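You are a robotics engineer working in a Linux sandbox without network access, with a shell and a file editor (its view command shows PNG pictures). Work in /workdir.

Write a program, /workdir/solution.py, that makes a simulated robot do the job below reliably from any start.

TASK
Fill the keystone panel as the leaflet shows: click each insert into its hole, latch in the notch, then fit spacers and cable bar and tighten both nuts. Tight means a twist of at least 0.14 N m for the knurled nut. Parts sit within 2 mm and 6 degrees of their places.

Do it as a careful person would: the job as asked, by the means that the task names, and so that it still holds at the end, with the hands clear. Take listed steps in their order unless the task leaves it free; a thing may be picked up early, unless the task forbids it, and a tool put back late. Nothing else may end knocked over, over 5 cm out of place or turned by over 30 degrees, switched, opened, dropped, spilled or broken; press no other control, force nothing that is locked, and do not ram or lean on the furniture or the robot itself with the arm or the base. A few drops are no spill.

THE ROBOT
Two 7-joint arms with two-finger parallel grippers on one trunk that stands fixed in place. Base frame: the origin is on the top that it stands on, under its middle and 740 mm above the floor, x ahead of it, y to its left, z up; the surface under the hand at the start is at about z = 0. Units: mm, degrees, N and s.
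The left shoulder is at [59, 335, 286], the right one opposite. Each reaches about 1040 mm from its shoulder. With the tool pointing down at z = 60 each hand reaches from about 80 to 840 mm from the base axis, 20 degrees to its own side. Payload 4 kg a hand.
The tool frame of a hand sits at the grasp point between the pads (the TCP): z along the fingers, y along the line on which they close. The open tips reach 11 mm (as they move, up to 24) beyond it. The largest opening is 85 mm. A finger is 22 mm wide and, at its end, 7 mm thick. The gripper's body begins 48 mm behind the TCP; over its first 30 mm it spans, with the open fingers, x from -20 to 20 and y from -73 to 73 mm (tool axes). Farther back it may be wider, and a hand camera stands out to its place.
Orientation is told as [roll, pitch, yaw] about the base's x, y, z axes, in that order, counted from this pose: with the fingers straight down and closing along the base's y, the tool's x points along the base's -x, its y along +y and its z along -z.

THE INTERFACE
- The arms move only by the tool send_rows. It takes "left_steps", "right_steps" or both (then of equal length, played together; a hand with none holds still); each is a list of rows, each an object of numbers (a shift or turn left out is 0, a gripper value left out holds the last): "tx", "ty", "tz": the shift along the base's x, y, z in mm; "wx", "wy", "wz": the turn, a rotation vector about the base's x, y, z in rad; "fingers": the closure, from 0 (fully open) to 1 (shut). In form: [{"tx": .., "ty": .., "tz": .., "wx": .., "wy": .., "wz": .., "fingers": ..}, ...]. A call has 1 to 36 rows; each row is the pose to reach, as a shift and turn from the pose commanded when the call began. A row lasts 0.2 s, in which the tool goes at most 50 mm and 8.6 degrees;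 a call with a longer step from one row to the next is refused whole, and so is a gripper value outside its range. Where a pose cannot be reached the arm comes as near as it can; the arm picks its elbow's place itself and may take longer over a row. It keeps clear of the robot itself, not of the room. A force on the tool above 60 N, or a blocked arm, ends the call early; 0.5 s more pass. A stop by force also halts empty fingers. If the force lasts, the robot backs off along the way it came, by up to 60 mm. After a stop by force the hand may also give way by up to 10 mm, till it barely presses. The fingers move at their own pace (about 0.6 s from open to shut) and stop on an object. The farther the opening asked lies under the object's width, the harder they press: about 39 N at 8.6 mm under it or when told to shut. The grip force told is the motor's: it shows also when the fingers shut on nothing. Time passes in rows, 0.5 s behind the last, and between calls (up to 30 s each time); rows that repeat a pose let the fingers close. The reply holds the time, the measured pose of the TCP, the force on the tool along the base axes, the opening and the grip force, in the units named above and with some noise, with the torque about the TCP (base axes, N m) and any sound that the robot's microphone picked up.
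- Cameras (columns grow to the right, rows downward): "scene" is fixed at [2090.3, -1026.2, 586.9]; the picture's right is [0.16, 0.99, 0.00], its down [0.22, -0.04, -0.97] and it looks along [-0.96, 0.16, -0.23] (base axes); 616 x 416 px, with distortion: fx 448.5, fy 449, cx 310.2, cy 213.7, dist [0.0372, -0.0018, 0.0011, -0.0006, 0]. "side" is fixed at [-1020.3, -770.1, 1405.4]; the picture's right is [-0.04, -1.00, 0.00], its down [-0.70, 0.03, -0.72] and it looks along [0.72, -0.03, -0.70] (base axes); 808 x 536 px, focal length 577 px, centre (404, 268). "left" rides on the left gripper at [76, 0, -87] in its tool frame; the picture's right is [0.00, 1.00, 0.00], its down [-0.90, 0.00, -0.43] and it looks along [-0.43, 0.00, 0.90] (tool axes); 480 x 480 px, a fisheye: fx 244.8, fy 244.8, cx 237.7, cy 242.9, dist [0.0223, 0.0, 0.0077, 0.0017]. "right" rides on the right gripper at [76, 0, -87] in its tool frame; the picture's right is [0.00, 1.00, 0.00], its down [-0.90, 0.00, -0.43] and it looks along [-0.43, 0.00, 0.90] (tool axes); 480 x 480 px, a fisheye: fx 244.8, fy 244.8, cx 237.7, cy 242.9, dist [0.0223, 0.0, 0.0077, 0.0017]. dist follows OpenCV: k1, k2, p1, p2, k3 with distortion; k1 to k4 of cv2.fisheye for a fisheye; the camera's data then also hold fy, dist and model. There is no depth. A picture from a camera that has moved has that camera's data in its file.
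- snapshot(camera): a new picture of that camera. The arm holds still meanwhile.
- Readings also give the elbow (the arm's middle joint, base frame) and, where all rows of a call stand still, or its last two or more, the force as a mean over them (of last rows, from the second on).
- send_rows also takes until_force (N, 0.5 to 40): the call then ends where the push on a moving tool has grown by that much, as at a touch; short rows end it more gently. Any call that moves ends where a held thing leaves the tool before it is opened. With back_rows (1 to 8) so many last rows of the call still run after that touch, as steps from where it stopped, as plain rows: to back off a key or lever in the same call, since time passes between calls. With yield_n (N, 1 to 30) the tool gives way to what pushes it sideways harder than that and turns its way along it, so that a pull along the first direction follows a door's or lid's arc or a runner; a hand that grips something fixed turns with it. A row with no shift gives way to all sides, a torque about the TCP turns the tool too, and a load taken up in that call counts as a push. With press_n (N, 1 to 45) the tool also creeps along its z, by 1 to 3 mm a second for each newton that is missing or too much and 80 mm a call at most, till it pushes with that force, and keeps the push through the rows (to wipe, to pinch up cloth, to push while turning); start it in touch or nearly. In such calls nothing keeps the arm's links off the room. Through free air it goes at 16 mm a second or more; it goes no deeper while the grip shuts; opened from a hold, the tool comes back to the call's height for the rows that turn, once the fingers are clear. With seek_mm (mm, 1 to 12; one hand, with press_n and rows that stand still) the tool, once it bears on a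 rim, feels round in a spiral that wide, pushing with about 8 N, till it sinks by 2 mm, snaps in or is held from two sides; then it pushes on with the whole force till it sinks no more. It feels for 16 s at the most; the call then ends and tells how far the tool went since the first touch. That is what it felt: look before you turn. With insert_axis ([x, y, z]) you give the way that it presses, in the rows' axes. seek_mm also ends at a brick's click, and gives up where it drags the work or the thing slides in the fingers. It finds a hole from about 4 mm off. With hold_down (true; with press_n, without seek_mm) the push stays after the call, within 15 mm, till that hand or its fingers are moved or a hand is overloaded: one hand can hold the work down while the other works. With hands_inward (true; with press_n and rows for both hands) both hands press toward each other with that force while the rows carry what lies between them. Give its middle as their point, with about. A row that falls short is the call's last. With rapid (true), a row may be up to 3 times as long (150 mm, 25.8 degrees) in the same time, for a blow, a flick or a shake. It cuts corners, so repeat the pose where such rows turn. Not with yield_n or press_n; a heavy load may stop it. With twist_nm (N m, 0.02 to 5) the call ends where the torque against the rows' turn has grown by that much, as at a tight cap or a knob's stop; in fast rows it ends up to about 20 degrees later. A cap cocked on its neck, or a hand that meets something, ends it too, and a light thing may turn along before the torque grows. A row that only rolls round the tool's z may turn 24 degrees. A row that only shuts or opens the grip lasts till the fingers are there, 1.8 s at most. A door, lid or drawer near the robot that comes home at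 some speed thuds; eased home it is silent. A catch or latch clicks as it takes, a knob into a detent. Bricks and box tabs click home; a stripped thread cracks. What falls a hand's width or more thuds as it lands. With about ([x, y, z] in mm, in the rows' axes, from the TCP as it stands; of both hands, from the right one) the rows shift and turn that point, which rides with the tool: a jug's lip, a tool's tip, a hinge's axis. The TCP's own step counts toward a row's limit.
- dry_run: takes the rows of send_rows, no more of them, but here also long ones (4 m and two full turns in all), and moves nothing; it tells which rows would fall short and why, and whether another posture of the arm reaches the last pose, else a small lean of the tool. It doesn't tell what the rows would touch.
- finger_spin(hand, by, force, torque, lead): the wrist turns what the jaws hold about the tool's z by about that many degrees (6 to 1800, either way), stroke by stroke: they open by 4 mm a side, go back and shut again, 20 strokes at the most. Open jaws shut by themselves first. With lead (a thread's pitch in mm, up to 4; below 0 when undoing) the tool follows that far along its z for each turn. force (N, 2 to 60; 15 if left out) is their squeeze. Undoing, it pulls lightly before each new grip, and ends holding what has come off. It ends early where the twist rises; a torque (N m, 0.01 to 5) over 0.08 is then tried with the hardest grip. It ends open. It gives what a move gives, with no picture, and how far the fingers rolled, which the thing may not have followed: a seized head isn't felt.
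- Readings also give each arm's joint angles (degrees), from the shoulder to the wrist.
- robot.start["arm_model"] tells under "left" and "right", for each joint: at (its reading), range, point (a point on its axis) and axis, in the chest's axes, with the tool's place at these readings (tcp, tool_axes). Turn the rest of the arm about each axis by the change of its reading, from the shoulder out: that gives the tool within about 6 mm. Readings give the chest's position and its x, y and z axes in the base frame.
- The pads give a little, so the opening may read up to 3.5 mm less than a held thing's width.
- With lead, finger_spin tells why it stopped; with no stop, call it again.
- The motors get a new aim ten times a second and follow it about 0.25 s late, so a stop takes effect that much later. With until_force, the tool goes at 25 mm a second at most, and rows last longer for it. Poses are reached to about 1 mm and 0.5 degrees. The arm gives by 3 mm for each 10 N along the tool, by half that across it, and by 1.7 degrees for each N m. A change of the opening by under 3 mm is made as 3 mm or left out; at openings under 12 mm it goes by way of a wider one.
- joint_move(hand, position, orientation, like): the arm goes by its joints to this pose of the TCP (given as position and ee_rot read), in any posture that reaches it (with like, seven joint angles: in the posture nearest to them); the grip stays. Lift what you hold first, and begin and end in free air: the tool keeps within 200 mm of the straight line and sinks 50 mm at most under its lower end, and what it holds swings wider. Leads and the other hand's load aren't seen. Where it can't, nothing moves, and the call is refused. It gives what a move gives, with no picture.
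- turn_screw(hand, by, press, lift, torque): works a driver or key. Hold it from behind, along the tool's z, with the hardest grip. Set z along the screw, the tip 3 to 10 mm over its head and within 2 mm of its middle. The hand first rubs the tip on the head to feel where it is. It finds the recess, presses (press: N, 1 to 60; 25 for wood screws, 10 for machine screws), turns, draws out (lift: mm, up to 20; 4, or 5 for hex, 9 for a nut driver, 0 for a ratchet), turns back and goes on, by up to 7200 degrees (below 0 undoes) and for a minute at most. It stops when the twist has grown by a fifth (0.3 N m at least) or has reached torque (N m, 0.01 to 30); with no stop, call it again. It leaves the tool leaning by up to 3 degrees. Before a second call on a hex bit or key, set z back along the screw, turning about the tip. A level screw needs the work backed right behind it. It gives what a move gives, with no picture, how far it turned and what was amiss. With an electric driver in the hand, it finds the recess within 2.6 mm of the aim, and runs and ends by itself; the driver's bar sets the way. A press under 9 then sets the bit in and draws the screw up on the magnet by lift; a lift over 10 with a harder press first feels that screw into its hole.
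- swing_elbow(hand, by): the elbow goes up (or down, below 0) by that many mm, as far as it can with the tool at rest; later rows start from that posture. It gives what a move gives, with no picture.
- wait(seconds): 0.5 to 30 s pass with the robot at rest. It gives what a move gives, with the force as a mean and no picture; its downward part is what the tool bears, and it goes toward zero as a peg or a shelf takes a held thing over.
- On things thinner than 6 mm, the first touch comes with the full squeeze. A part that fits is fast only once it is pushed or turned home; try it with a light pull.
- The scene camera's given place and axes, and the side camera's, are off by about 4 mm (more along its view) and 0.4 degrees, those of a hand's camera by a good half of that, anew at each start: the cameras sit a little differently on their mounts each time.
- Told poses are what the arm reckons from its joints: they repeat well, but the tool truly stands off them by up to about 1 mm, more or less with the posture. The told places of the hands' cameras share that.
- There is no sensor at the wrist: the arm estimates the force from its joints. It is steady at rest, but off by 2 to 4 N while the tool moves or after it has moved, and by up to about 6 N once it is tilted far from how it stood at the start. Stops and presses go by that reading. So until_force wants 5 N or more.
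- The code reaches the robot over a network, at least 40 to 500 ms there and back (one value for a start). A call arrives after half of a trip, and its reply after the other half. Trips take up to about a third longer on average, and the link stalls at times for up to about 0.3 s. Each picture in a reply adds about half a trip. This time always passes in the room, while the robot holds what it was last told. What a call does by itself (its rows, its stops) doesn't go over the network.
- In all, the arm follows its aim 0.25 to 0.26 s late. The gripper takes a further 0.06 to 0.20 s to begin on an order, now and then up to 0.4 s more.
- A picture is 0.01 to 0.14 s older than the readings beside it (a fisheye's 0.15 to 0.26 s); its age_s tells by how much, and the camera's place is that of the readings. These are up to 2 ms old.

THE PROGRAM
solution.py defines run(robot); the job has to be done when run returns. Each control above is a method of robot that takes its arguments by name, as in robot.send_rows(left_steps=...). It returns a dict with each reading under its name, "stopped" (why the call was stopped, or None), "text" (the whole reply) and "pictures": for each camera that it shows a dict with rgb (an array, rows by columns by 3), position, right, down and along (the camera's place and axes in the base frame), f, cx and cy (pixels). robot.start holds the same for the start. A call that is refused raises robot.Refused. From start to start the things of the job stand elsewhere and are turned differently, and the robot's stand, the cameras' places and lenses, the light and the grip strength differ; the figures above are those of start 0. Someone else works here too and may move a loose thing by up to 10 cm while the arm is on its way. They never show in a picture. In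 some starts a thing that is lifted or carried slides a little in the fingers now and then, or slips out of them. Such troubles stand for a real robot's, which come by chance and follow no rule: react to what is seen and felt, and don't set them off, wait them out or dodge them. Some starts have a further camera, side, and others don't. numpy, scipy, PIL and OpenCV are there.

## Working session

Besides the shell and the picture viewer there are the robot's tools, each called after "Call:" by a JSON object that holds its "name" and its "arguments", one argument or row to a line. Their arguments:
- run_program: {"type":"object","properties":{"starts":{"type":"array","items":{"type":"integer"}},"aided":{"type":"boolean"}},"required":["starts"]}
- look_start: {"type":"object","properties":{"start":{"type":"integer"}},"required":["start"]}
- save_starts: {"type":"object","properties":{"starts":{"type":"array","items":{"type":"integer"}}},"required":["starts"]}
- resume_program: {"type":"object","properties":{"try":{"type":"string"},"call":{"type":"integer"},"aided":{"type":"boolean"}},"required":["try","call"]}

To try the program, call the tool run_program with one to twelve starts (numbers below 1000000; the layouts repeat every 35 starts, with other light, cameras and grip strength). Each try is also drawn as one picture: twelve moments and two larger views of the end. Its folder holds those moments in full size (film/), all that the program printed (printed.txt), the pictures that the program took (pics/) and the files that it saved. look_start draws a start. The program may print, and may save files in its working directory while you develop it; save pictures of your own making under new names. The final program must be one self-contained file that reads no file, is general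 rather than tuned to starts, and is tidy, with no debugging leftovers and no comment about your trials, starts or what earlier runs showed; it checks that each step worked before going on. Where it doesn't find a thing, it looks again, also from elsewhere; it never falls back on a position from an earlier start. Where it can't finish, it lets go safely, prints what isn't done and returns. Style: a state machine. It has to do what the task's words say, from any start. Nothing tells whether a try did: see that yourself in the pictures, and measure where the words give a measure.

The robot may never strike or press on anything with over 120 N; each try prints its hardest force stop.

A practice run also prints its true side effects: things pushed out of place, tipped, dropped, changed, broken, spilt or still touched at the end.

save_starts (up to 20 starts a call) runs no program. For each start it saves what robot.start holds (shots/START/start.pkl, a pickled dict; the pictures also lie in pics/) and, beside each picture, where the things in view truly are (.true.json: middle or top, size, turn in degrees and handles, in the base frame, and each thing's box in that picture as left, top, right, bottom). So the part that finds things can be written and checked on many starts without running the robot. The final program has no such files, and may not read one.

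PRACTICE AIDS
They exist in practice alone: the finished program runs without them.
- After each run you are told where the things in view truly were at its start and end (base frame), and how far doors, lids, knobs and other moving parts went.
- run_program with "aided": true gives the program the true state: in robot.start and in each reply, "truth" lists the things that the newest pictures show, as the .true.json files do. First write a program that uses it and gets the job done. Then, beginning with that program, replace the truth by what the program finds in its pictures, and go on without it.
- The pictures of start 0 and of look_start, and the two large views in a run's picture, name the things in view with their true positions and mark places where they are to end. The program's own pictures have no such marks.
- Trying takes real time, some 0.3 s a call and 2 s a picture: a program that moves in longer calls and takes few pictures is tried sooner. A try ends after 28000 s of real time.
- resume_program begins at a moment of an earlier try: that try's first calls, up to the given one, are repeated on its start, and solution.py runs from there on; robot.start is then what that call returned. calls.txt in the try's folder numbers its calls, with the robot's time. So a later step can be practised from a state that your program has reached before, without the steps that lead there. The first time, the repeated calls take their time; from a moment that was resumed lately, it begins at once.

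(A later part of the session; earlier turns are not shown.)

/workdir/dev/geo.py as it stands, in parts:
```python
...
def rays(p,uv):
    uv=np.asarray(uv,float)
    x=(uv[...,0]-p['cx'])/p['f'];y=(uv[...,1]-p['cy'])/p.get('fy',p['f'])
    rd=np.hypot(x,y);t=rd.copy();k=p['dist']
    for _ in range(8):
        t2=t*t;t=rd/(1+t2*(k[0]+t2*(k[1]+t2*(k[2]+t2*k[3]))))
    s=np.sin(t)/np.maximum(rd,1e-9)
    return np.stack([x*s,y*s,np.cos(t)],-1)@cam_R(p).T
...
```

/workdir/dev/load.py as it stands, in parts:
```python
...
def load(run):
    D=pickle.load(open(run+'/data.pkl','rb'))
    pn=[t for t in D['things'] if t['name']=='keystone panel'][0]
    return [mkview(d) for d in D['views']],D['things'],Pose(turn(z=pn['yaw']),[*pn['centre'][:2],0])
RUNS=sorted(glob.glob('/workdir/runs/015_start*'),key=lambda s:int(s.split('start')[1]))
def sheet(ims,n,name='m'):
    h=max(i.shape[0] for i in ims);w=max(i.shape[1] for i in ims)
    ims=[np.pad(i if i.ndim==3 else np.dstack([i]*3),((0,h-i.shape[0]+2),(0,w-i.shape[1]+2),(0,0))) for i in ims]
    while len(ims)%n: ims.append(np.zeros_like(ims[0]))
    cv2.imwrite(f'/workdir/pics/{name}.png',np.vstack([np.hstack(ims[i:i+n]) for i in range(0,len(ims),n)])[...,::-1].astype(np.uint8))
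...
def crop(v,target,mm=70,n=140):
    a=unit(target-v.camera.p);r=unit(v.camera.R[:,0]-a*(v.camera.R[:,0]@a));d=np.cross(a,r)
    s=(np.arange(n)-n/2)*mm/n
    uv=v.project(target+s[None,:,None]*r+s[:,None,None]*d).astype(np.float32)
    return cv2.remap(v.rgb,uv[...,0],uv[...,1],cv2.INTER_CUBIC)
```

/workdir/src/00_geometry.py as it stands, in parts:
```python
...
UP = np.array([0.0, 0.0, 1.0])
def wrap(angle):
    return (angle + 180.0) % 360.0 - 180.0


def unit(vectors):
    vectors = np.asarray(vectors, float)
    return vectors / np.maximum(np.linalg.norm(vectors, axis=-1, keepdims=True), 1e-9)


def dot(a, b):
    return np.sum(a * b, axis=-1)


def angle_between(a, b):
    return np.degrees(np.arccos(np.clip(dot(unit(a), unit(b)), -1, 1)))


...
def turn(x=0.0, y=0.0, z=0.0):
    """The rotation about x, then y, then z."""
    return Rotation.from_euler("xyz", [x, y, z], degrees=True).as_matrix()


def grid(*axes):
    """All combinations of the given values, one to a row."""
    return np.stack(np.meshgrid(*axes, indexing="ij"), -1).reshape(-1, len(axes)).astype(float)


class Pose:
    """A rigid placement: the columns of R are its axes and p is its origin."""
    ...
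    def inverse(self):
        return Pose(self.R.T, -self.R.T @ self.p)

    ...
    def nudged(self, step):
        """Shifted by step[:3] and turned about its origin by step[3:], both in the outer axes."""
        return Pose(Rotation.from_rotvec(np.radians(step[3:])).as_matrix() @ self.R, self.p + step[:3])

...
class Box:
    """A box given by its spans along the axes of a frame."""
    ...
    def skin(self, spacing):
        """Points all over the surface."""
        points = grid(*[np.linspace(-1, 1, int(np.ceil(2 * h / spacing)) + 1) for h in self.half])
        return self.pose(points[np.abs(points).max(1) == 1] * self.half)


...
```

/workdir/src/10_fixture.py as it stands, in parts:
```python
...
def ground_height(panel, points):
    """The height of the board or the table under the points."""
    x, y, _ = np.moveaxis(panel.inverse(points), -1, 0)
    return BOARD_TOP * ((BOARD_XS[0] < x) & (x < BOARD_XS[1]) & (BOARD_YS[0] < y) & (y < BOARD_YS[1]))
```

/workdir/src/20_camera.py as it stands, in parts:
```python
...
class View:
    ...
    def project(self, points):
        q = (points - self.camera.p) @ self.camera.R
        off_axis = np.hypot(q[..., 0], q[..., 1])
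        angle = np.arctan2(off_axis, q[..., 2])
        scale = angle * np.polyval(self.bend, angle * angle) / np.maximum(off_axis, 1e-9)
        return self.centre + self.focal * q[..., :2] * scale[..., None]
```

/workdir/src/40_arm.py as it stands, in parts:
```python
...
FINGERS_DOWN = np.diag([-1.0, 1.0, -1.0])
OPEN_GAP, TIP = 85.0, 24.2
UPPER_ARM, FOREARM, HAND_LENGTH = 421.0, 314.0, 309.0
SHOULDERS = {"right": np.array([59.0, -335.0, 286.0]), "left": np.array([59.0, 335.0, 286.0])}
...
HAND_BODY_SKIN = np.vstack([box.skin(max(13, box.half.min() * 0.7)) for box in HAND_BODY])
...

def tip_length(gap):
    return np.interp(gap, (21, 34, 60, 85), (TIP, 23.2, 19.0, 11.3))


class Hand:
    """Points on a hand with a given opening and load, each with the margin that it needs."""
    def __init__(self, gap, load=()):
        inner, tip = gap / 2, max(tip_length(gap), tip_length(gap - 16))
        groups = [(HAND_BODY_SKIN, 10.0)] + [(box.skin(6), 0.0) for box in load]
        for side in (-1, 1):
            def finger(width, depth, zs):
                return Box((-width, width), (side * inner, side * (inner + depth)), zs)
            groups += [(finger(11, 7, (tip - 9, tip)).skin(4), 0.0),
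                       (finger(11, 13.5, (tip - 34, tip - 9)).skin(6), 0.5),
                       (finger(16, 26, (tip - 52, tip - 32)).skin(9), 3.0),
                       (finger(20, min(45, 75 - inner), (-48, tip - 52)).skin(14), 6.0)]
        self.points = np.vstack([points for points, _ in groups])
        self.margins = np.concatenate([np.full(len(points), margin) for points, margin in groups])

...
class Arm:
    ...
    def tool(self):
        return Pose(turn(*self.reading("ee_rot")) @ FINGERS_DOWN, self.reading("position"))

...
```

Call:
{"name": "resume_program", "arguments": {
  "try": "015_start74",
  "call": 48
}}

```text
start 74: the program ran to its end; ended at 46 s after 0 calls; force stops 0; side effects: none; picture: runs/016_start74/film.png
truly, at the start (base frame, mm): bar spacer middle [551.0, -200.0, 20.0], turned 29.0 degrees; bar spacer middle [606.0, -159.0, 6.0], turned -177.0 degrees; cable bar middle [420.0, 36.0, 26.0], turned 0.0 degrees; panel jack middle [760.0, -58.0, 9.0], turned 19.0 degrees; panel jack middle [260.0, 42.0, 23.0], turned 16.0 degrees; panel jack middle [280.0, -26.0, 31.0], turned 12.0 degrees; coax coupler middle [448.0, -26.0, 31.0], turned -5.0 degrees; panel jack middle [143.0, -89.0, 23.0], turned 80.0 degrees; panel jack middle [630.0, 10.0, 23.0], turned 92.0 degrees; panel jack middle [197.0, -149.0, 17.0], turned -90.0 degrees; blanking insert middle [179.0, -197.0, 9.0], turned -49.0 degrees; knurled nut middle [699.0, -188.0, 8.0], turned -169.0 degrees; knurled nut middle [770.0, -19.0, 8.0], turned -61.0 degrees; keystone panel leaflet middle [391.0, 197.0, 133.0], turned 5.0 degrees; panel work board middle [420.0, -38.0, 14.0], turned 0.0 degrees; keystone panel middle [420.0, -100.0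, 41.0], turned 0.0 degrees
truly, at the end (base frame, mm): bar spacer middle [551.0, -200.0, 20.0], turned 29.0 degrees; bar spacer middle [606.0, -159.0, 6.0], turned -177.0 degrees; cable bar middle [420.0, 36.0, 26.0], turned 0.0 degrees; panel jack middle [760.0, -58.0, 9.0], turned 19.0 degrees; panel jack middle [260.0, 42.0, 23.0], turned 16.0 degrees; panel jack middle [280.0, -26.0, 31.0], turned 12.0 degrees; coax coupler middle [448.0, -26.0, 31.0], turned -5.0 degrees; panel jack middle [143.0, -89.0, 23.0], turned 80.0 degrees; panel jack middle [630.0, 10.0, 23.0], turned 92.0 degrees; panel jack middle [197.0, -149.0, 17.0], turned -90.0 degrees; blanking insert middle [179.0, -197.0, 9.0], turned -49.0 degrees; knurled nut middle [699.0, -188.0, 8.0], turned -169.0 degrees; knurled nut middle [770.0, -19.0, 8.0], turned -61.0 degrees; keystone panel middle [420.0, -100.0, 41.0], turned 0.0 degrees; panel work board middle [420.0, -38.0, 14.0], turned 0.0 degrees; keystone panel leaflet middle [391.0, 197.0, 133.0], turned 5.0 degrees
{'right_position': [240.9, -115.6, 61.3], 'right_ee_rot': [0.1, 15.0, -14.9], 'right_ft_force': [0.9, -0.5, -1.0], 'right_torque': [-0.03, 0.03, 0.04], 'right_finger_gap': 85.1, 'right_grasp_force': 0.1, 'right_joint angles': [167.5, -56.5, 106.2, 130.5, 55.1, 50.5, 67.0], 'right_elbow': [401.9, -392.1, 523.1], "right joints allow a turn about the tool's z of": [260.0, -130.0]}
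clock: 46.2
left_position: [341.5, 617.6, 331.2]
left_ee_rot: [0.0, 0.0, 105.1]
left_ft_force: [1.2, 0.0, -1.6]
left_torque: [0.0, 0.39, 0.07]
left_finger_gap: 85.1
left_grasp_force: 0.1
left_joint angles: [-35.1, 12.7, 13.8, 87.8, -3.1, 79.9, 124.0]
left_elbow: [132.9, 388.2, 696.0]
right_position: [240.9, -115.6, 61.3]
right_ee_rot: [0.1, 15.0, -14.9]
right_ft_force: [0.9, -0.5, -1.0]
right_torque: [-0.03, 0.03, 0.04]
right_finger_gap: 85.1
right_grasp_force: 0.1
right_joint angles: [167.5, -56.5, 106.2, 130.5, 55.1, 50.5, 67.0]
right_elbow: [401.9, -392.1, 523.1]
right joints allow a turn a
```

```bash
cd /workdir
python3 - <<'EOF'
exec(open('/workdir/dev/load.py').read())
ims=[]
V,T,P=load(RUNS[1])
for v in V:
    if v.tag=='part': ims.append(crop(v,v.info['centre_true'],56,180))
sheet(ims,8)
EOF
```

```text
(no output)
```

View /workdir/pics/m.png

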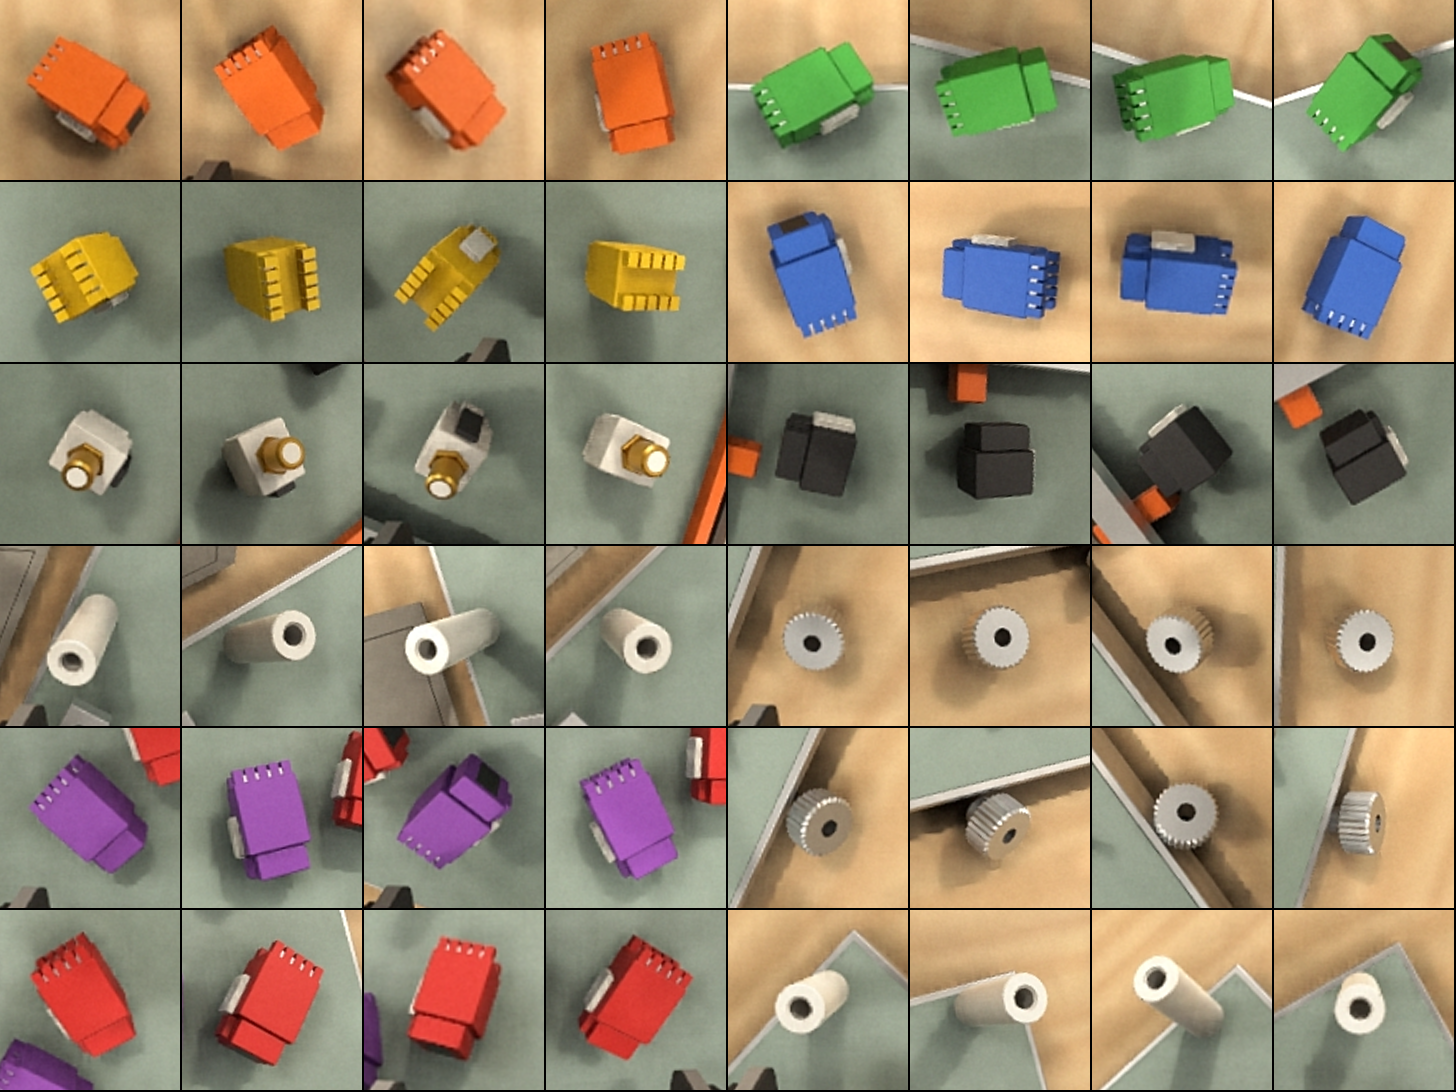

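```bash
cd /workdir; python3 - <<'EOF'
exec(open('/workdir/dev/load.py').read())
ims=[]
for r in (9,10):
  V,T,P=load(RUNS[r])
  for v in V:
    if v.tag=='part': ims.append(crop(v,v.info['centre_true'],56,120))
sheet(ims,12)
EOF
```

```text
(no output)
```

View /workdir/pics/m.png

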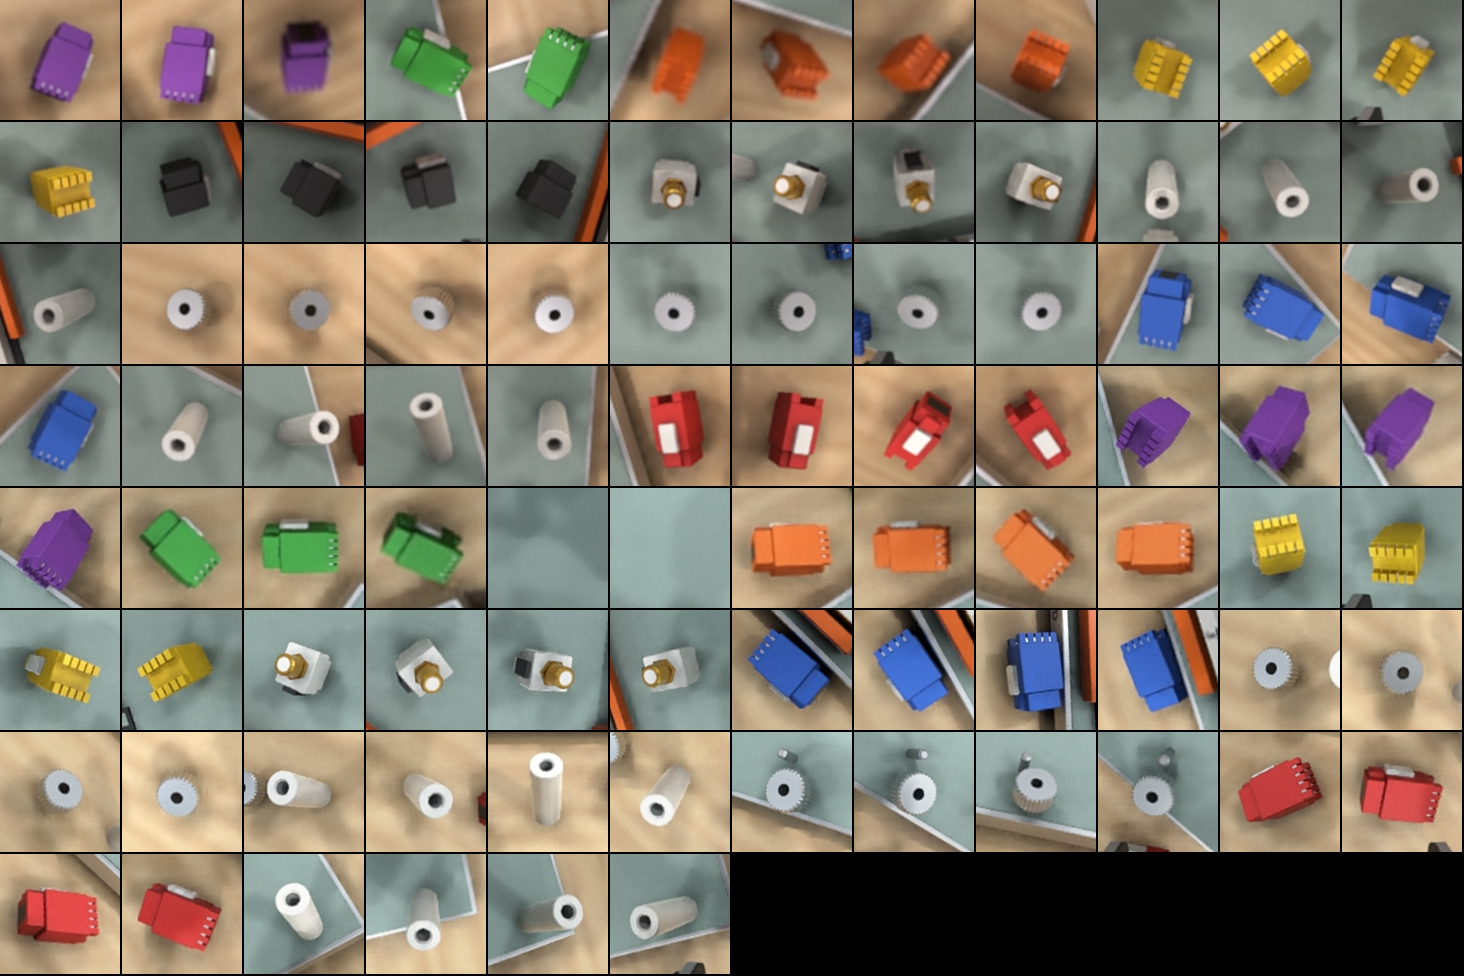

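```bash
cd /workdir; python3 - <<'EOF'
exec(open('/workdir/dev/load.py').read())
np.set_printoptions(precision=2,suppress=True,linewidth=200)
def samp(v,P):
    uv=v.project(P);ok=(uv[:,1]<262)&(uv[:,1]>3)&(np.hypot(*(uv-240).T)<235)
    u=uv[ok].round().astype(int);return v.rgb[u[:,1],u[:,0]].astype(float)
for r in RUNS:
    V,T,P=load(r)
    B=P(grid(np.arange(-280,281,10),np.arange(35,110,10),[14]));W=P(grid(np.arange(-280,281,10),np.arange(-130,-60,10),[0]))
    b=np.array([np.median(s,0) for s in (samp(v,B) for v in V) if len(s)>60]);w=np.array([np.median(s,0) for s in (samp(v,W) for v in V) if len(s)>60])
    def ab(c): l=np.log(c+8);return np.c_[l.mean(1),l[:,0]-l[:,1],l[:,2]-l[:,1]]
    print(r[-3:],np.median(b,0),'board',ab(b).mean(0),ab(b).std(0),'wood-board',ab(w).mean(0)-ab(b).mean(0),ab(w).std(0),'fingers',np.round(np.std([np.log(v.rgb[400:440,220:260].mean()+8) for v in V]),2))
EOF
```

```text
t74 [106. 113. 102.] board [ 4.73 -0.06 -0.09] [0.1  0.01 0.01] wood-board [ 0.12  0.26 -0.21] [0.1  0.01 0.01] fingers 0.15
t76 [146. 151. 132.] board [ 5.01 -0.04 -0.13] [0.09 0.02 0.02] wood-board [ 0.23  0.24 -0.18] [0.05 0.01 0.01] fingers 0.2
t77 [138. 147. 128.] board [ 5.   -0.06 -0.13] [0.12 0.02 0.01] wood-board [ 0.22  0.25 -0.19] [0.08 0.01 0.01] fingers 0.15
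t80 [100.  107.5  96.5] board [ 4.71 -0.07 -0.1 ] [0.09 0.01 0.02] wood-board [ 0.22  0.26 -0.21] [0.07 0.01 0.01] fingers 0.17
t84 [131.   143.75 139.  ] board [ 4.99 -0.09 -0.03] [0.07 0.01 0.01] wood-board [ 0.07  0.25 -0.18] [0.07 0.02 0.02] fingers 0.14
t86 [102.  116.  112.5] board [ 4.8  -0.12 -0.02] [0.12 0.02 0.02] wood-board [ 0.29  0.25 -0.19] [0.06 0.01 0.01] fingers 0.18
t90 [119.  127.  110.5] board [ 4.85 -0.07 -0.12] [0.09 0.01 0.01] wood-board [ 0.26  0.25 -0.18] [0.06 0.01 0.01] fingers 0.15
t92 [140. 146. 136.] board [ 4.99 -0.05 -0.08] [0.12 0.01 0.02] wood-board [ 0.27  0.23 -0.19] [0.08 0.01 0.01] fingers 0.15
t94 [114.5 123.  115.5] board [ 4.82 -0.06 -0.06] [0.11 0.02 0.01] wood-board [ 0.16  0.23 -0.19] [0.12 0.02 0.02] fingers 0.14
t95 [133.75 144.   135.5 ] board [ 4.95 -0.06 -0.06] [0.09 0.01 0.01] wood-board [ 0.2   0.24 -0.15] [0.09 0.03 0.03] fingers 0.12
100 [150. 170. 166.] board [ 5.13 -0.12 -0.03] [0.06 0.   0.01] wood-board [ 0.08  0.26 -0.18] [0.06 0.01 0.01] fingers 0.16
104 [112.5 124.5 118. ] board [ 4.85 -0.1  -0.05] [0.1  0.01 0.01] wood-board [ 0.22  0.26 -0.18] [0.07 0.01 0.02] fingers 0.16
```

```bash
cd /workdir; cat > src/12_shapes.py <<'EOF'


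# ---------------------------------------------------------------- what things look like

# A colour is (lightness, red against green, blue against green): logarithms, counted from the board's.
# A paint is a lightness range, a tint and how far the tint may stray; shade pales a tint toward the board's.
PAINTS = {
    "board": ((-1.0, 0.5), (0.0, 0.0), 0.035), "wood": ((-0.9, 0.7), (0.26, -0.2), 0.06),
    "blue": ((-1.3, 0.2), (-0.55, 0.7), 0.2), "green": ((-1.4, 0.1), (-0.75, -0.8), 0.2),
    "yellow": ((-1.0, 0.4), (0.3, -1.3), 0.2), "orange": ((-1.1, 0.3), (0.9, -0.85), 0.2),
    "red": ((-1.3, 0.0), (1.4, 0.0), 0.22), "purple": ((-1.1, 0.2), (0.8, 1.1), 0.22),
    "black": ((-3.0, -0.75), (0.08, 0.05), 0.1), "pale": ((-0.4, 0.9), (0.12, 0.02), 0.06),
    "cream": ((-0.4, 0.9), (0.12, 0.0), 0.05), "metal": ((-0.5, 0.9), (0.08, 0.08), 0.05),
    "gold": ((-0.9, 0.5), (0.35, -0.8), 0.3), "hole": ((-3.0, -0.3), (0.05, 0.0), 0.2),
    "knurl": ((-1.0, 0.7), (0.12, -0.04), 0.15),
}


def likeness(colours, paint):
    """How well each colour fits the paint, from 0 to 1."""
    (darkest, lightest), tint, stray = PAINTS[paint]
    tint, light = np.array(tint, np.float32), colours[..., 0]
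    depth = np.clip(colours[..., 1:] @ tint / max(tint @ tint, 1e-6), 0.6 if stray > 0.15 else 1.0, 1.15)
    off = ((colours[..., 1] - depth * tint[0]) ** 2 + (colours[..., 2] - depth * tint[1]) ** 2) / stray ** 2
    return np.exp(-0.5 * (off + (np.maximum(np.maximum(darkest - light, light - lightest), 0) / 0.15) ** 2))


class Prism:
    """A convex outline, counterclockwise, drawn out along z."""

    def __init__(self, outline, zs, paint, end_paint=None):
        self.outline, self.zs = np.array(outline, float), zs
        self.sides = np.roll(self.outline, -1, 0) - self.outline
        walls = unit(np.c_[self.sides[:, 1], -self.sides[:, 0], np.zeros(len(outline))])
        self.normals = np.vstack([walls, -UP, UP])
        self.offsets = np.r_[dot(walls[:, :2], self.outline), -zs[0], zs[1]]
        self.paints = [paint] * len(outline) + [end_paint or paint] * 2

    def edges(self, spacing):
        """Yields points on the edges: place, direction and the normals of the two faces that meet there."""
        def shares(length):
            count = max(1, round(length / spacing))
            return (np.arange(count) + 0.5) / count
        low, high = self.zs
        for k, (corner, side) in enumerate(zip(self.outline, self.sides)):
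            for z, end in ((low, -UP), (high, UP)) if high - low > 0.5 else ((high, UP), (low, -UP))[:1 + (low < 0)]:
                for share in shares(np.linalg.norm(side)):
                    yield np.r_[corner + share * side, z], np.r_[side, 0], self.normals[k], end
            for share in shares(high - low) if high - low > 0.5 else ():
                yield np.r_[corner, low + share * (high - low)], UP, self.normals[:-2][k - 1], self.normals[k]


def block(xs, ys, zs, paint):
    (left, right), (front, back) = sorted(xs), sorted(ys)
    return Prism([(left, front), (right, front), (right, back), (left, back)], zs, paint)


def disc(radius, zs, paint, end_paint=None, x=0.0, sides=20):
    angles = np.arange(sides) * 2 * np.pi / sides
    return Prism(np.c_[x + radius * np.cos(angles), radius * np.sin(angles)], zs, paint, end_paint)


class Shape:
    """Painted prisms, with points on their edges."""

    def __init__(self, prisms, spacing=1.6):
        self.prisms = prisms
        self.normals = np.vstack([prism.normals for prism in prisms] + [np.zeros(3)])
        self.paints = np.array([paint for prism in prisms for paint in prism.paints] + [""])
        edges = np.array([edge for prism in prisms for edge in prism.edges(spacing)])
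        self.points, self.directions, self.faces = edges[:, 0], unit(edges[:, 1]), edges[:, 2:]

    def cast(self, eye, rays):
        """The depth and the face at which each ray first meets the shape; -1 is the face of a miss."""
        depth, face, first = np.full(len(rays), np.inf), np.full(len(rays), -1), 0
        for prism in self.prisms:
            rates = prism.normals @ rays.T
            rates[rates == 0] = 1e-9
            hits = (prism.offsets - prism.normals @ eye)[:, None] / rates
            entries = np.where(rates < 0, hits, -np.inf)
            entry = entries.max(0)
            nearer = (entry < np.where(rates > 0, hits, np.inf).min(0)) & (entry < depth) & (entry > 0)
            depth[nearer], face[nearer] = entry[nearer], first + entries[:, nearer].argmax(0)
            first += len(prism.normals)
        return depth, face

    def outline(self, eye):
        """The edge points seen from the eye: places, ways across the edge, paints on either side, weights."""
        facing = dot(self.faces, (eye - self.points)[:, None]) > 0
        smooth = dot(self.faces[:, 0], self.faces[:, 1]) > 0.8
        seen = np.where(smooth, facing.sum(1) == 1, facing.any(1))
        points, sights = self.points[seen], self.points[seen] - eye
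        across = unit(np.cross(self.directions[seen], sights))
        depths, faces = self.cast(eye, unit(np.vstack([sights - 0.25 * across, sights + 0.25 * across])))
        depths, faces = depths.reshape(2, -1), faces.reshape(2, -1)
        paints = self.paints[faces]
        crease = dot(*self.normals[faces]) < 0.8
        weights = np.where(paints[0] != paints[1], 1.0, 0.4 * crease)
        keep = (np.abs(depths.min(0) - np.linalg.norm(sights, axis=1)) < 2.5) & (weights > 0)
        return points[keep], across[keep], paints[:, keep], weights[keep]


def insert_shape(paint, height, latch_paint, extras):
    """An insert stands on its nose at the origin, with its latch toward -y."""
    return Shape([block((-7.2, 7.2), (-8, 8), (0, 9), paint), block((-8.5, 8.5), (-10.2, 10.2), (9, height), paint),
                  block((-4, 4), (-12.3, -10.2), (9, 20), latch_paint)] + extras)


def jack_shape(paint):
    teeth = [block((5.7 * side, 8.5 * side), (-10.2, 10.2), (29, 34), paint) for side in (-1, 1)]
    return insert_shape(paint, 29, "pale", teeth + [block((-5.5, 5.5), (-4.5, 4.5), (-0.05, 0), "black")])


COAX = insert_shape("pale", 22, "black", [disc(6, (22, 25), "gold", sides=6), disc(4.6, (25, 34), "gold", sides=14),
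                                          disc(3.4, (34, 34.05), "pale", sides=14)])
BLANK = insert_shape("black", 22, "pale", [])
SPACER = Shape([disc(7, (0, 40), "cream"), disc(3.3, (-0.05, 0), "hole", sides=12),
                disc(3.3, (40, 40.05), "hole", sides=12)])
NUT = Shape([disc(5, (0, 5), "knurl", "metal", sides=16), disc(9.8, (5, 15), "knurl", "metal", sides=28),
             disc(2.6, (-0.05, 0), "hole", sides=12), disc(2.6, (15, 15.05), "hole", sides=12)])
BAR = Shape([block((-122, 122), (-8, 8), (0, 6), "metal")]
            + [disc(3.3, (6, 6.05), "hole", x=x, sides=12) for x in STUD_XS], spacing=4)
FRAME = Shape([block((-127, 127), (-22, 22), (15.9, PLATE_TOP), "black"),
               block((-100.1, 100.1), (-19, 15.2), (PLATE_TOP, FRAME_TOP), "pale")]
              + [block((x - w, x + w), ys, (FRAME_TOP, FRAME_TOP + 0.02), "hole")
                 for x in HOLE_XS for w, ys in ((7.35, (-8.07, 8.07)), (4, (-10.8, -8.07)))], spacing=4)
EOF
cat > src/20_camera.py <<'EOF'


# ---------------------------------------------------------------- pictures

PITCH = np.radians(25.5)
CAMERA_MOUNT = Pose([[0, -np.cos(PITCH), -np.sin(PITCH)], [1, 0, 0], [0, -np.sin(PITCH), np.cos(PITCH)]],
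                    (75.7, 0, -87.1))
OPEN_GAP, TIP = 85.0, 24.2
TO_COLOUR = np.array([[1 / 3, 1, 0], [1 / 3, -1, -1], [1 / 3, 0, 1]], np.float32)
WOOD = np.array([0.18, 0.25, -0.19])


def tip_length(gap):
    return np.interp(gap, (21, 34, 60, 85), (TIP, 23.2, 19.0, 11.3))


def finger_boxes(gap, tip):
    """The fingers in the tool frame, from the tips back to the hand."""
    inner = gap / 2
    return [Box((-width, width), (side * inner, side * (inner + depth)), zs)
            for width, depth, zs in ((11, 7, (tip - 9, tip)), (11, 13.5, (tip - 34, tip - 9)),
                                     (16, 26, (tip - 52, tip - 32)), (20, min(45, 75 - inner), (-48, tip - 52)))
            for side in (-1, 1)]


def told_camera(picture):
    axes = np.column_stack([picture["right"], picture["down"], picture["along"]])
    return Pose(Rotation.from_matrix(axes).as_matrix(), picture["position"])


def pick(image, pixels):
    """The image's values at pixel positions of any shape."""
    flat = pixels.reshape(-1, 2).astype(np.float32)
    rows = np.pad(flat, ((0, -len(flat) % 256 + 256), (0, 0))).reshape(-1, 256, 2)
    values = cv2.remap(image, rows, None, cv2.INTER_LINEAR)
    return values.reshape(-1, *image.shape[2:])[:len(flat)].reshape(pixels.shape[:-1] + image.shape[2:])


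class View:
    """A picture from a hand's fisheye camera, with the pose of the tool that it was taken from."""

    def __init__(self, picture, tool, mount, gap):
        self.rgb, self.tool, self.mount = np.ascontiguousarray(picture["rgb"]), tool, mount
        self.focal = np.array([picture["f"], picture.get("fy", picture["f"])])
        self.centre = np.array([picture["cx"], picture["cy"]])
        self.bend = np.r_[np.asarray(picture["dist"], float)[::-1], 1.0]
        self.balance = np.zeros(3, np.float32)
        self.free = cv2.circle(np.zeros(self.rgb.shape[:2], np.uint8), self.centre.astype(int).tolist(), 275, 255, -1)
        self.free[:2] = self.free[365:] = self.free[:, :2] = self.free[:, -2:] = 0
        for box in finger_boxes(gap, tip_length(gap)):
            hull = cv2.convexHull(self.project(tool(box.skin(12))).round().astype(np.int32))
            cv2.polylines(cv2.fillConvexPoly(self.free, hull, 0), [hull], True, 0, 7)

    @property
    def camera(self):
        return self.tool @ self.mount

    def project(self, points):
        q = self.camera.inverse(points)
        off_axis = np.hypot(q[..., 0], q[..., 1])
        angle = np.arctan2(off_axis, q[..., 2])
        scale = angle * np.polyval(self.bend, np.minimum(angle * angle, 2.0)) / np.maximum(off_axis, 1e-9)
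        return self.centre + self.focal * q[..., :2] * scale[..., None]

    def shows(self, pixels):
        return pick(self.free, pixels) > 250

    def colours(self, rgb):
        return np.log(rgb.astype(np.float32) + 8) @ TO_COLOUR - self.balance

    def sample(self, points):
        """The colours at the points, and which of them are in sight."""
        pixels = self.project(points)
        return self.colours(pick(self.rgb, pixels)), self.shows(pixels)

    def balanced(self, panel):
        """Takes the board and the table as the measure of exposure and colour cast."""
        points = panel(grid(np.arange(-360, 361, 12), np.arange(-130, 161, 12), [0]))
        points[:, 2] = ground_height(panel, points)
        self.balance[:] = 0
        colours, seen = self.sample(points)
        seen &= angle_between(self.camera.p - points, UP) < 60
        if seen.sum() > 20:
            self.balance[:] = np.median((colours - WOOD * (points[:, 2:] == 0))[seen], axis=0)
        return self
EOF
python3 - <<'EOF'
s=open('/workdir/src/40_arm.py').read()
s=s.replace("OPEN_GAP, TIP = 85.0, 24.2\n","")
s=s.replace('''def tip_length(gap):
    return np.interp(gap, (21, 34, 60, 85), (TIP, 23.2, 19.0, 11.3))


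''','')
a=s.index("        inner, tip = gap / 2, max(");b=s.index("        self.points = np.vstack([points for points")
s=s[:a]+'''        fingers = zip(finger_boxes(gap, tip_length(gap - 16)), np.repeat([4, 6, 9, 14], 2), np.repeat([0, 0.5, 3, 6], 2))
        groups = [(HAND_BODY_SKIN, 10.0)] + [(box.skin(6), 0.0) for box in load] \\
            + [(box.skin(spacing), margin) for box, spacing, margin in fingers]
'''+s[b:]
open('/workdir/src/40_arm.py','w').write(s)
EOF
cat > src/22_fitting.py <<'EOF'


# ---------------------------------------------------------------- fitting shapes to pictures

class Evidence:
    """For each edge point of a posed shape: how much the picture looks like that edge, at steps across it."""

    def __init__(self, view, shape, pose, reach, screens):
        eye = view.camera.p
        points, across, paints, weights = shape.outline(pose.inverse(eye))
        points, across = pose(points), across @ pose.R.T
        pixels = view.project(points)
        keep = view.shows(pixels)
        if screens is not None:
            keep &= ~screens.hide(eye, points)
        points, across, paints, pixels = points[keep], across[keep], paints[:, keep], pixels[keep]
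        self.weights, self.offsets = weights[keep], np.arange(-reach, reach + 0.1, 0.5)

        rates = (view.project(points[:, None] + 0.1 * np.eye(3)) - pixels[:, None]) * 10
        along = np.einsum("nij,ni->nj", rates, np.cross(across, points - eye))
        normals = unit(along[:, ::-1] * [1, -1])
        gradients = dot(rates, normals[:, None])
        sign = np.sign(dot(gradients, across))[:, None]
        normals, gradients = normals * sign, gradients * sign
        self.by_pose = np.hstack([gradients, np.radians(np.cross(points - pose.p, gradients))])
        self.by_mount = -np.hstack([gradients @ view.tool.R,
                                    np.radians(np.cross(points - eye, gradients)) @ view.tool.R])

        lines = pixels[:, None] + normals[:, None] * np.arange(-reach - 2, reach + 2.1, 0.5)[:, None]
        rgb = pick(view.rgb, lines).astype(np.float32)
        before, after = (rgb[:, 1:-7] + rgb[:, 0:-8]) / 2, (rgb[:, 7:-1] + rgb[:, 8:]) / 2
        slope = np.linalg.norm(rgb[:, 5:-3] + rgb[:, 6:-2] - rgb[:, 3:-5] - rgb[:, 2:-6], axis=-1) / 3
        contrast = slope / (rgb[:, 4:-4].mean(-1) + 30)
        crest = slope / (cv2.dilate(slope, np.ones((1, 7))) + 1e-3) if len(slope) else slope
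        self.profiles = contrast ** 2 / (contrast ** 2 + 0.07 ** 2) * crest ** 6 * view.shows(lines[:, 4:-4])
        for own, other, colours in zip(paints, paints[::-1], (view.colours(before), view.colours(after))):
            for paint in np.unique(paints[paints != ""]):
                self.profiles[own == paint] *= 0.25 + 0.75 * likeness(colours[own == paint], paint) ** 0.5
                outside = (own == "") & (other == paint) & (paint != "knurl")
                self.profiles[outside] *= 1 - 0.7 * likeness(colours[outside], paint)

    def support(self):
        """How well each edge point is borne out where it is."""
        return (self.profiles * np.exp(-0.5 * (self.offsets / 0.9) ** 2)).max(1, initial=0)


def settle(evidence, rates, spreads, strayed, blurs):
    """The step that draws the edge points onto the edges, held back by how far each figure is expected to stray."""
    profiles, weights = np.vstack([e.profiles for e in evidence]), np.concatenate([e.weights for e in evidence])
    offsets, step, stiffness = evidence[0].offsets, np.zeros(len(spreads)), np.diag(1 / spreads ** 2)
    for blur in blurs:
        pulls = profiles * np.exp(-0.5 * ((offsets - (rates @ step)[:, None]) / blur) ** 2)
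        mass = pulls.sum(1)
        trust = weights * mass / (mass + 0.5) / (1 + blur ** 2)
        aims = pulls @ offsets / (mass + 1e-9)
        step = np.linalg.solve((rates.T * trust) @ rates + stiffness, rates.T @ (trust * aims) - stiffness @ strayed)
    return step


def fit(views, shape, pose, spreads, reaches=(7, 4, 3), screens=None, mount_spreads=None):
    """Moves the shape onto its edges in the views. With mount_spreads their camera's mount is fitted too."""
    spreads = np.r_[spreads, () if mount_spreads is None else mount_spreads]
    strayed = np.zeros(len(spreads))
    for reach in reaches:
        evidence = [Evidence(view, shape, pose, reach, screens) for view in views]
        rates = np.vstack([np.hstack([e.by_pose, e.by_mount]) for e in evidence])[:, :len(spreads)]
        step = settle(evidence, rates, spreads, strayed, np.geomspace(reach / 2, 0.8, 10))
        pose, strayed = pose.nudged(step[:6]), strayed + step
        for view in views if mount_spreads is not None else ():
            view.mount = view.mount.nudged(step[6:])
    return pose


def edge_support(views, shape, pose, screens=None):
    """The share of the shape's edges that the views bear out, and how many edge points are in sight."""
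    evidence = [Evidence(view, shape, pose, 2, screens) for view in views]
    total = sum(e.weights.sum() for e in evidence)
    return sum(e.weights @ e.support() for e in evidence) / max(total, 1), total
EOF
python3 - <<'EOF'
s=open('/workdir/src/00_geometry.py').read()
s+='''
    def hide(self, eye, points):
        """Which of the points are hidden from the eye."""
        starts = np.einsum("kji,kj->ki", self.axes, eye - self.middle)[:, :, None]
        rates = self.axes.transpose(0, 2, 1) @ (points - eye).T.astype(np.float32)
        rates[rates == 0] = 1e-9
        middle, half = -starts / rates, np.abs(self.half[:, :, None] / rates)
        entry, leaving = (middle - half).max(1), (middle + half).min(1)
        return ((entry < leaving) & (entry < 0.985) & (leaving > 0)).any(0)
'''
open('/workdir/src/00_geometry.py','w').write(s)
EOF
cat > src/24_panel.py <<'EOF'


# ---------------------------------------------------------------- finding the panel

def board_picture(scale):
    """The board from above, square and with the panel's origin in the middle."""
    size = int(720 / scale) | 1
    picture = np.full((size, size, 3), (190, 150, 105), np.uint8)
    for boxes, rgb in (([BOARD], (125, 135, 122)), (PANEL[:1], (45, 45, 45)), (HOLDER, (215, 95, 35)),
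                       (PANEL[1:2], (215, 210, 200)),
                       ([Box((x - 7, x + 7), (-8, 8), (0, 1)) for x in HOLE_XS], (70, 75, 70))):
        for box in boxes:
            corners = np.round(16 * (box.corners()[:, :2] / scale + size // 2)).astype(np.int32)
            cv2.fillConvexPoly(picture, cv2.convexHull(corners), rgb, cv2.LINE_AA, 4)
    return np.log(picture.astype(np.float32) + 8) @ TO_COLOUR


def local_contrast(colours, seen):
    """Colours counted from their surroundings, which takes out exposure and colour cast."""
    seen = seen.astype(np.float32)[..., None]
    around = cv2.GaussianBlur(colours * seen, (0, 0), 5) / (cv2.GaussianBlur(seen, (0, 0), 5)[..., None] + 1e-3)
    return np.clip((colours - around) * np.float32([1, 2, 2]), -0.6, 0.6) * seen


def spot_panel(view, scale=4.0):
    """The likeliest place of the panel in a picture from high up."""
    steps = np.arange(-160, 160) * scale
    points = grid(steps, steps, [20]).reshape(len(steps), -1, 3)[..., [1, 0, 2]] + [350, -200, 0]
    colours, seen = view.sample(points)
    contrast = local_contrast(colours, seen & (angle_between(view.camera.p - points, UP) < 58))
    model = board_picture(scale)
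    model, middle = local_contrast(model, np.ones(model.shape[:2])), len(model) // 2
    best = (-np.inf, None)
    for yaw in range(0, 360, 3):
        turned = cv2.warpAffine(model, cv2.getRotationMatrix2D((middle, middle), -yaw, 1), model.shape[:2])
        match = cv2.filter2D(contrast[..., 0], -1, turned[..., 0]) + cv2.filter2D(contrast[..., 1], -1, turned[..., 1]) \
            + cv2.filter2D(contrast[..., 2], -1, turned[..., 2])
        if match.max() > best[0]:
            best = (match.max(), Pose(turn(z=yaw), points.reshape(-1, 3)[match.argmax()] * [1, 1, 0]))
    return best[1]
EOF
cat > dev/t_panel.py <<'EOF'
exec(open('/workdir/dev/load.py').read())
np.set_printoptions(precision=2,suppress=True,linewidth=200)
M={}
for r in RUNS:
    V,T,P=load(r);t0=time.time()
    hs=[v for v in V if v.tag=='high']
    out=[]
    for v in hs:
        p=spot_panel(v);v.balanced(p)
        q=fit([v],FRAME,p,[5,5,.1,.1,.1,3],(5,3,3))
        out.append((np.r_[(p.p-P.p)[:2],wrap(p.yaw-P.yaw)],np.r_[(q.p-P.p)[:2],wrap(q.yaw-P.yaw)],round(edge_support([v],FRAME,q)[0],2)))
    t1=time.time()
    cal=[v.balanced(q) for v in V if v.tag in('cal','panel')]
    q=fit(cal,FRAME,q,[5,5,2,.05,.05,3],(10,7,4,3,3),mount_spreads=[3,3,3,.4,.4,.4])
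    m=cal[0].mount;M[r]=(m,q)
    print(r[-3:],*out[0],*out[1]);print('    cal',len(cal),q.p-P.p,round(wrap(q.yaw-P.yaw),2),m.p-CAMERA_MOUNT.p,np.degrees(Rotation.from_matrix(m.R@CAMERA_MOUNT.R.T).as_rotvec()),np.array(edge_support(cal,FRAME,q)),round(t1-t0,2),round(time.time()-t1,2))
pickle.dump({r:(m.R,m.p,q.R,q.p) for r,(m,q) in M.items()},open('/workdir/dev/cal.pkl','wb'))
EOF
OMP_NUM_THREADS=1 python3 dev/t_panel.py
```

```text
t74 [-2.  0.  0.] [-3.31 -1.6  -0.29] 0.47 [-2.  4.  0.] [-2.29  4.02 -0.11] 0.61
    cal 8 [-0.65  0.88 -0.31] 0.1 [-0.71 -0.07  0.59] [-0.22 -0.31 -0.25] [   0.64 3117.  ] 3.23 0.16
t76 [ 0. -4.  0.] [-0.19 -3.72 -0.08] 0.48 [-4.  0.  0.] [-2.95  0.51  0.03] 0.53
    cal 8 [ 0.42  0.21 -1.41] 0.01 [ 1.05  0.86 -2.34] [-0.23 -0.13 -0.06] [   0.59 3134.6 ] 3.18 0.15
t77 [0. 0. 0.] [-1.11 -1.19  0.06] 0.5 [-4.  0.  0.] [-2.57 -1.12  0.16] 0.51
    cal 8 [-1.03 -0.88 -1.18] 0.13 [ 1.54 -0.05  0.01] [-0.13 -0.17 -0.06] [   0.59 3130.6 ] 3.19 0.15
t80 [-4.  0.  0.] [-3.4  -1.87 -0.22] 0.48 [0. 0. 0.] [-1.27  0.46 -0.07] 0.56
    cal 8 [-0.6  -1.04 -0.83] 0.13 [-1.45 -0.06 -0.88] [ 0.07  0.02 -0.34] [   0.6 3131. ] 3.16 0.15
t84 [-4.  1.  0.] [-3.92  1.83 -0.07] 0.6 [0. 1. 0.] [-0.4   1.98 -0.08] 0.61
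    cal 1 [-0.75  2.04  1.04] -0.0 [-0.09  0.08  2.32] [-0.   -0.03  0.  ] [  0.64 391.  ] 3.01 0.02
t86 [ 0. -4.  0.] [-2.23 -2.24 -0.06] 0.5 [-4.  0.  0.] [-2.31 -1.96  0.11] 0.57
    cal 8 [-0.81 -0.33 -2.61] 0.26 [ 2.78  0.21 -2.45] [ 0.03 -0.24 -0.27] [   0.63 3142.6 ] 3.08 0.14
t90 [ 0. -4.  0.] [ 0.35 -3.14 -0.12] 0.48 [-4.  0.  0.] [-2.86 -1.26 -0.06] 0.57
    cal 8 [-0.17 -0.51  0.42] -0.03 [0.36 0.86 1.  ] [-0.17  0.16 -0.06] [   0.62 3111.6 ] 2.98 0.14
t92 [-4. -4.  0.] [-2.64 -2.08 -0.12] 0.51 [-4.  0.  0.] [-2.52  0.95 -0.01] 0.56
    cal 8 [-0.71 -0.04 -1.16] 0.05 [ 0.36 -0.19 -2.61] [-0.11 -0.13 -0.11] [   0.61 3131.6 ] 3.0 0.15
t94 [-3.  0.  0.] [-2.11 -0.81 -0.26] 0.5 [-3.  4.  0.] [-4.22  4.6  -0.04] 0.6
    cal 4 [-1.27  0.15 -5.19] 0.84 [-1.53  0.78  5.35] [ 0.13 -0.16 -1.04] [   0.62 1547.2 ] 2.94 0.07
t95 [1. 0. 0.] [2.76 0.   0.06] 0.54 [1. 0. 0.] [ 3.25  0.93 -0.05] 0.56
    cal 4 [ 0.45  0.21 -2.37] -0.01 [ 2.5  -1.57 -2.39] [ 0.13 -0.07  0.13] [   0.62 1554.6 ] 3.02 0.08
100 [ 1. -3.  0.] [ 0.27 -2.14 -0.11] 0.56 [-3.  1.  0.] [-2.83  1.75 -0.12] 0.62
    cal 4 [ 1.09  0.45 -0.78] -0.39 [ 0.33  2.13 -0.02] [-0.05 -0.11  0.31] [   0.65 1549.8 ] 2.96 0.07
104 [0. 0. 0.] [ 0.57 -2.73 -0.31] 0.61 [ 4. -4.  0.] [ 1.84 -2.78 -0.2 ] 0.65
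    cal 8 [ 0.12 -0.83 -0.01] 0.03 [ 1.   -2.62 -0.08] [-0.16  0.11 -0.12] [   0.65 3119.6 ] 3.0 0.14
```

```bash
cd /workdir; cat >> dev/load.py <<'EOF'
np.set_printoptions(precision=2,suppress=True,linewidth=200)
def loadc(run):
    V,T,P=load(run);c=pickle.load(open('/workdir/dev/cal.pkl','rb'))[run]
    m,q=Pose(c[0],c[1]),Pose(c[2],c[3])
    for v in V: v.mount=m;v.balanced(q)
    return V,T,q
def overlay(v,shape,pose,target=None,mm=60,n=180,screens=None,dots=True):
    target=pose(shape.points.mean(0)) if target is None else target
    im=crop(v,target,mm,n);eye=v.camera.p
    a=unit(target-eye);r=unit(v.camera.R[:,0]-a*(v.camera.R[:,0]@a));d=np.cross(a,r);L=np.linalg.norm(target-eye)
    pts,_,_,w=shape.outline(pose.inverse(eye));q=pose(pts)-eye;q=q*(L/(q@a))[:,None]
    uv=np.c_[q@r,q@d]*n/mm+n/2
    for (x,y),ww in zip(uv,w):
        if dots: cv2.circle(im,(int(x*16),int(y*16)),10,(0,255,255) if ww>.5 else (255,0,255),-1,cv2.LINE_AA,4)
    return im
EOF
python3 - <<'EOF'
exec(open('/workdir/dev/load.py').read())
V,T,P=loadc(RUNS[1]);cal=[v for v in V if v.tag=='cal']
sheet([overlay(cal[i],FRAME,P,P([x,0,24]),110,480) for i,x in ((0,-70),(2,70),(3,60),(4,-70),(5,-50),(6,50))],3)
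EOF
```

```text
(no output)
```

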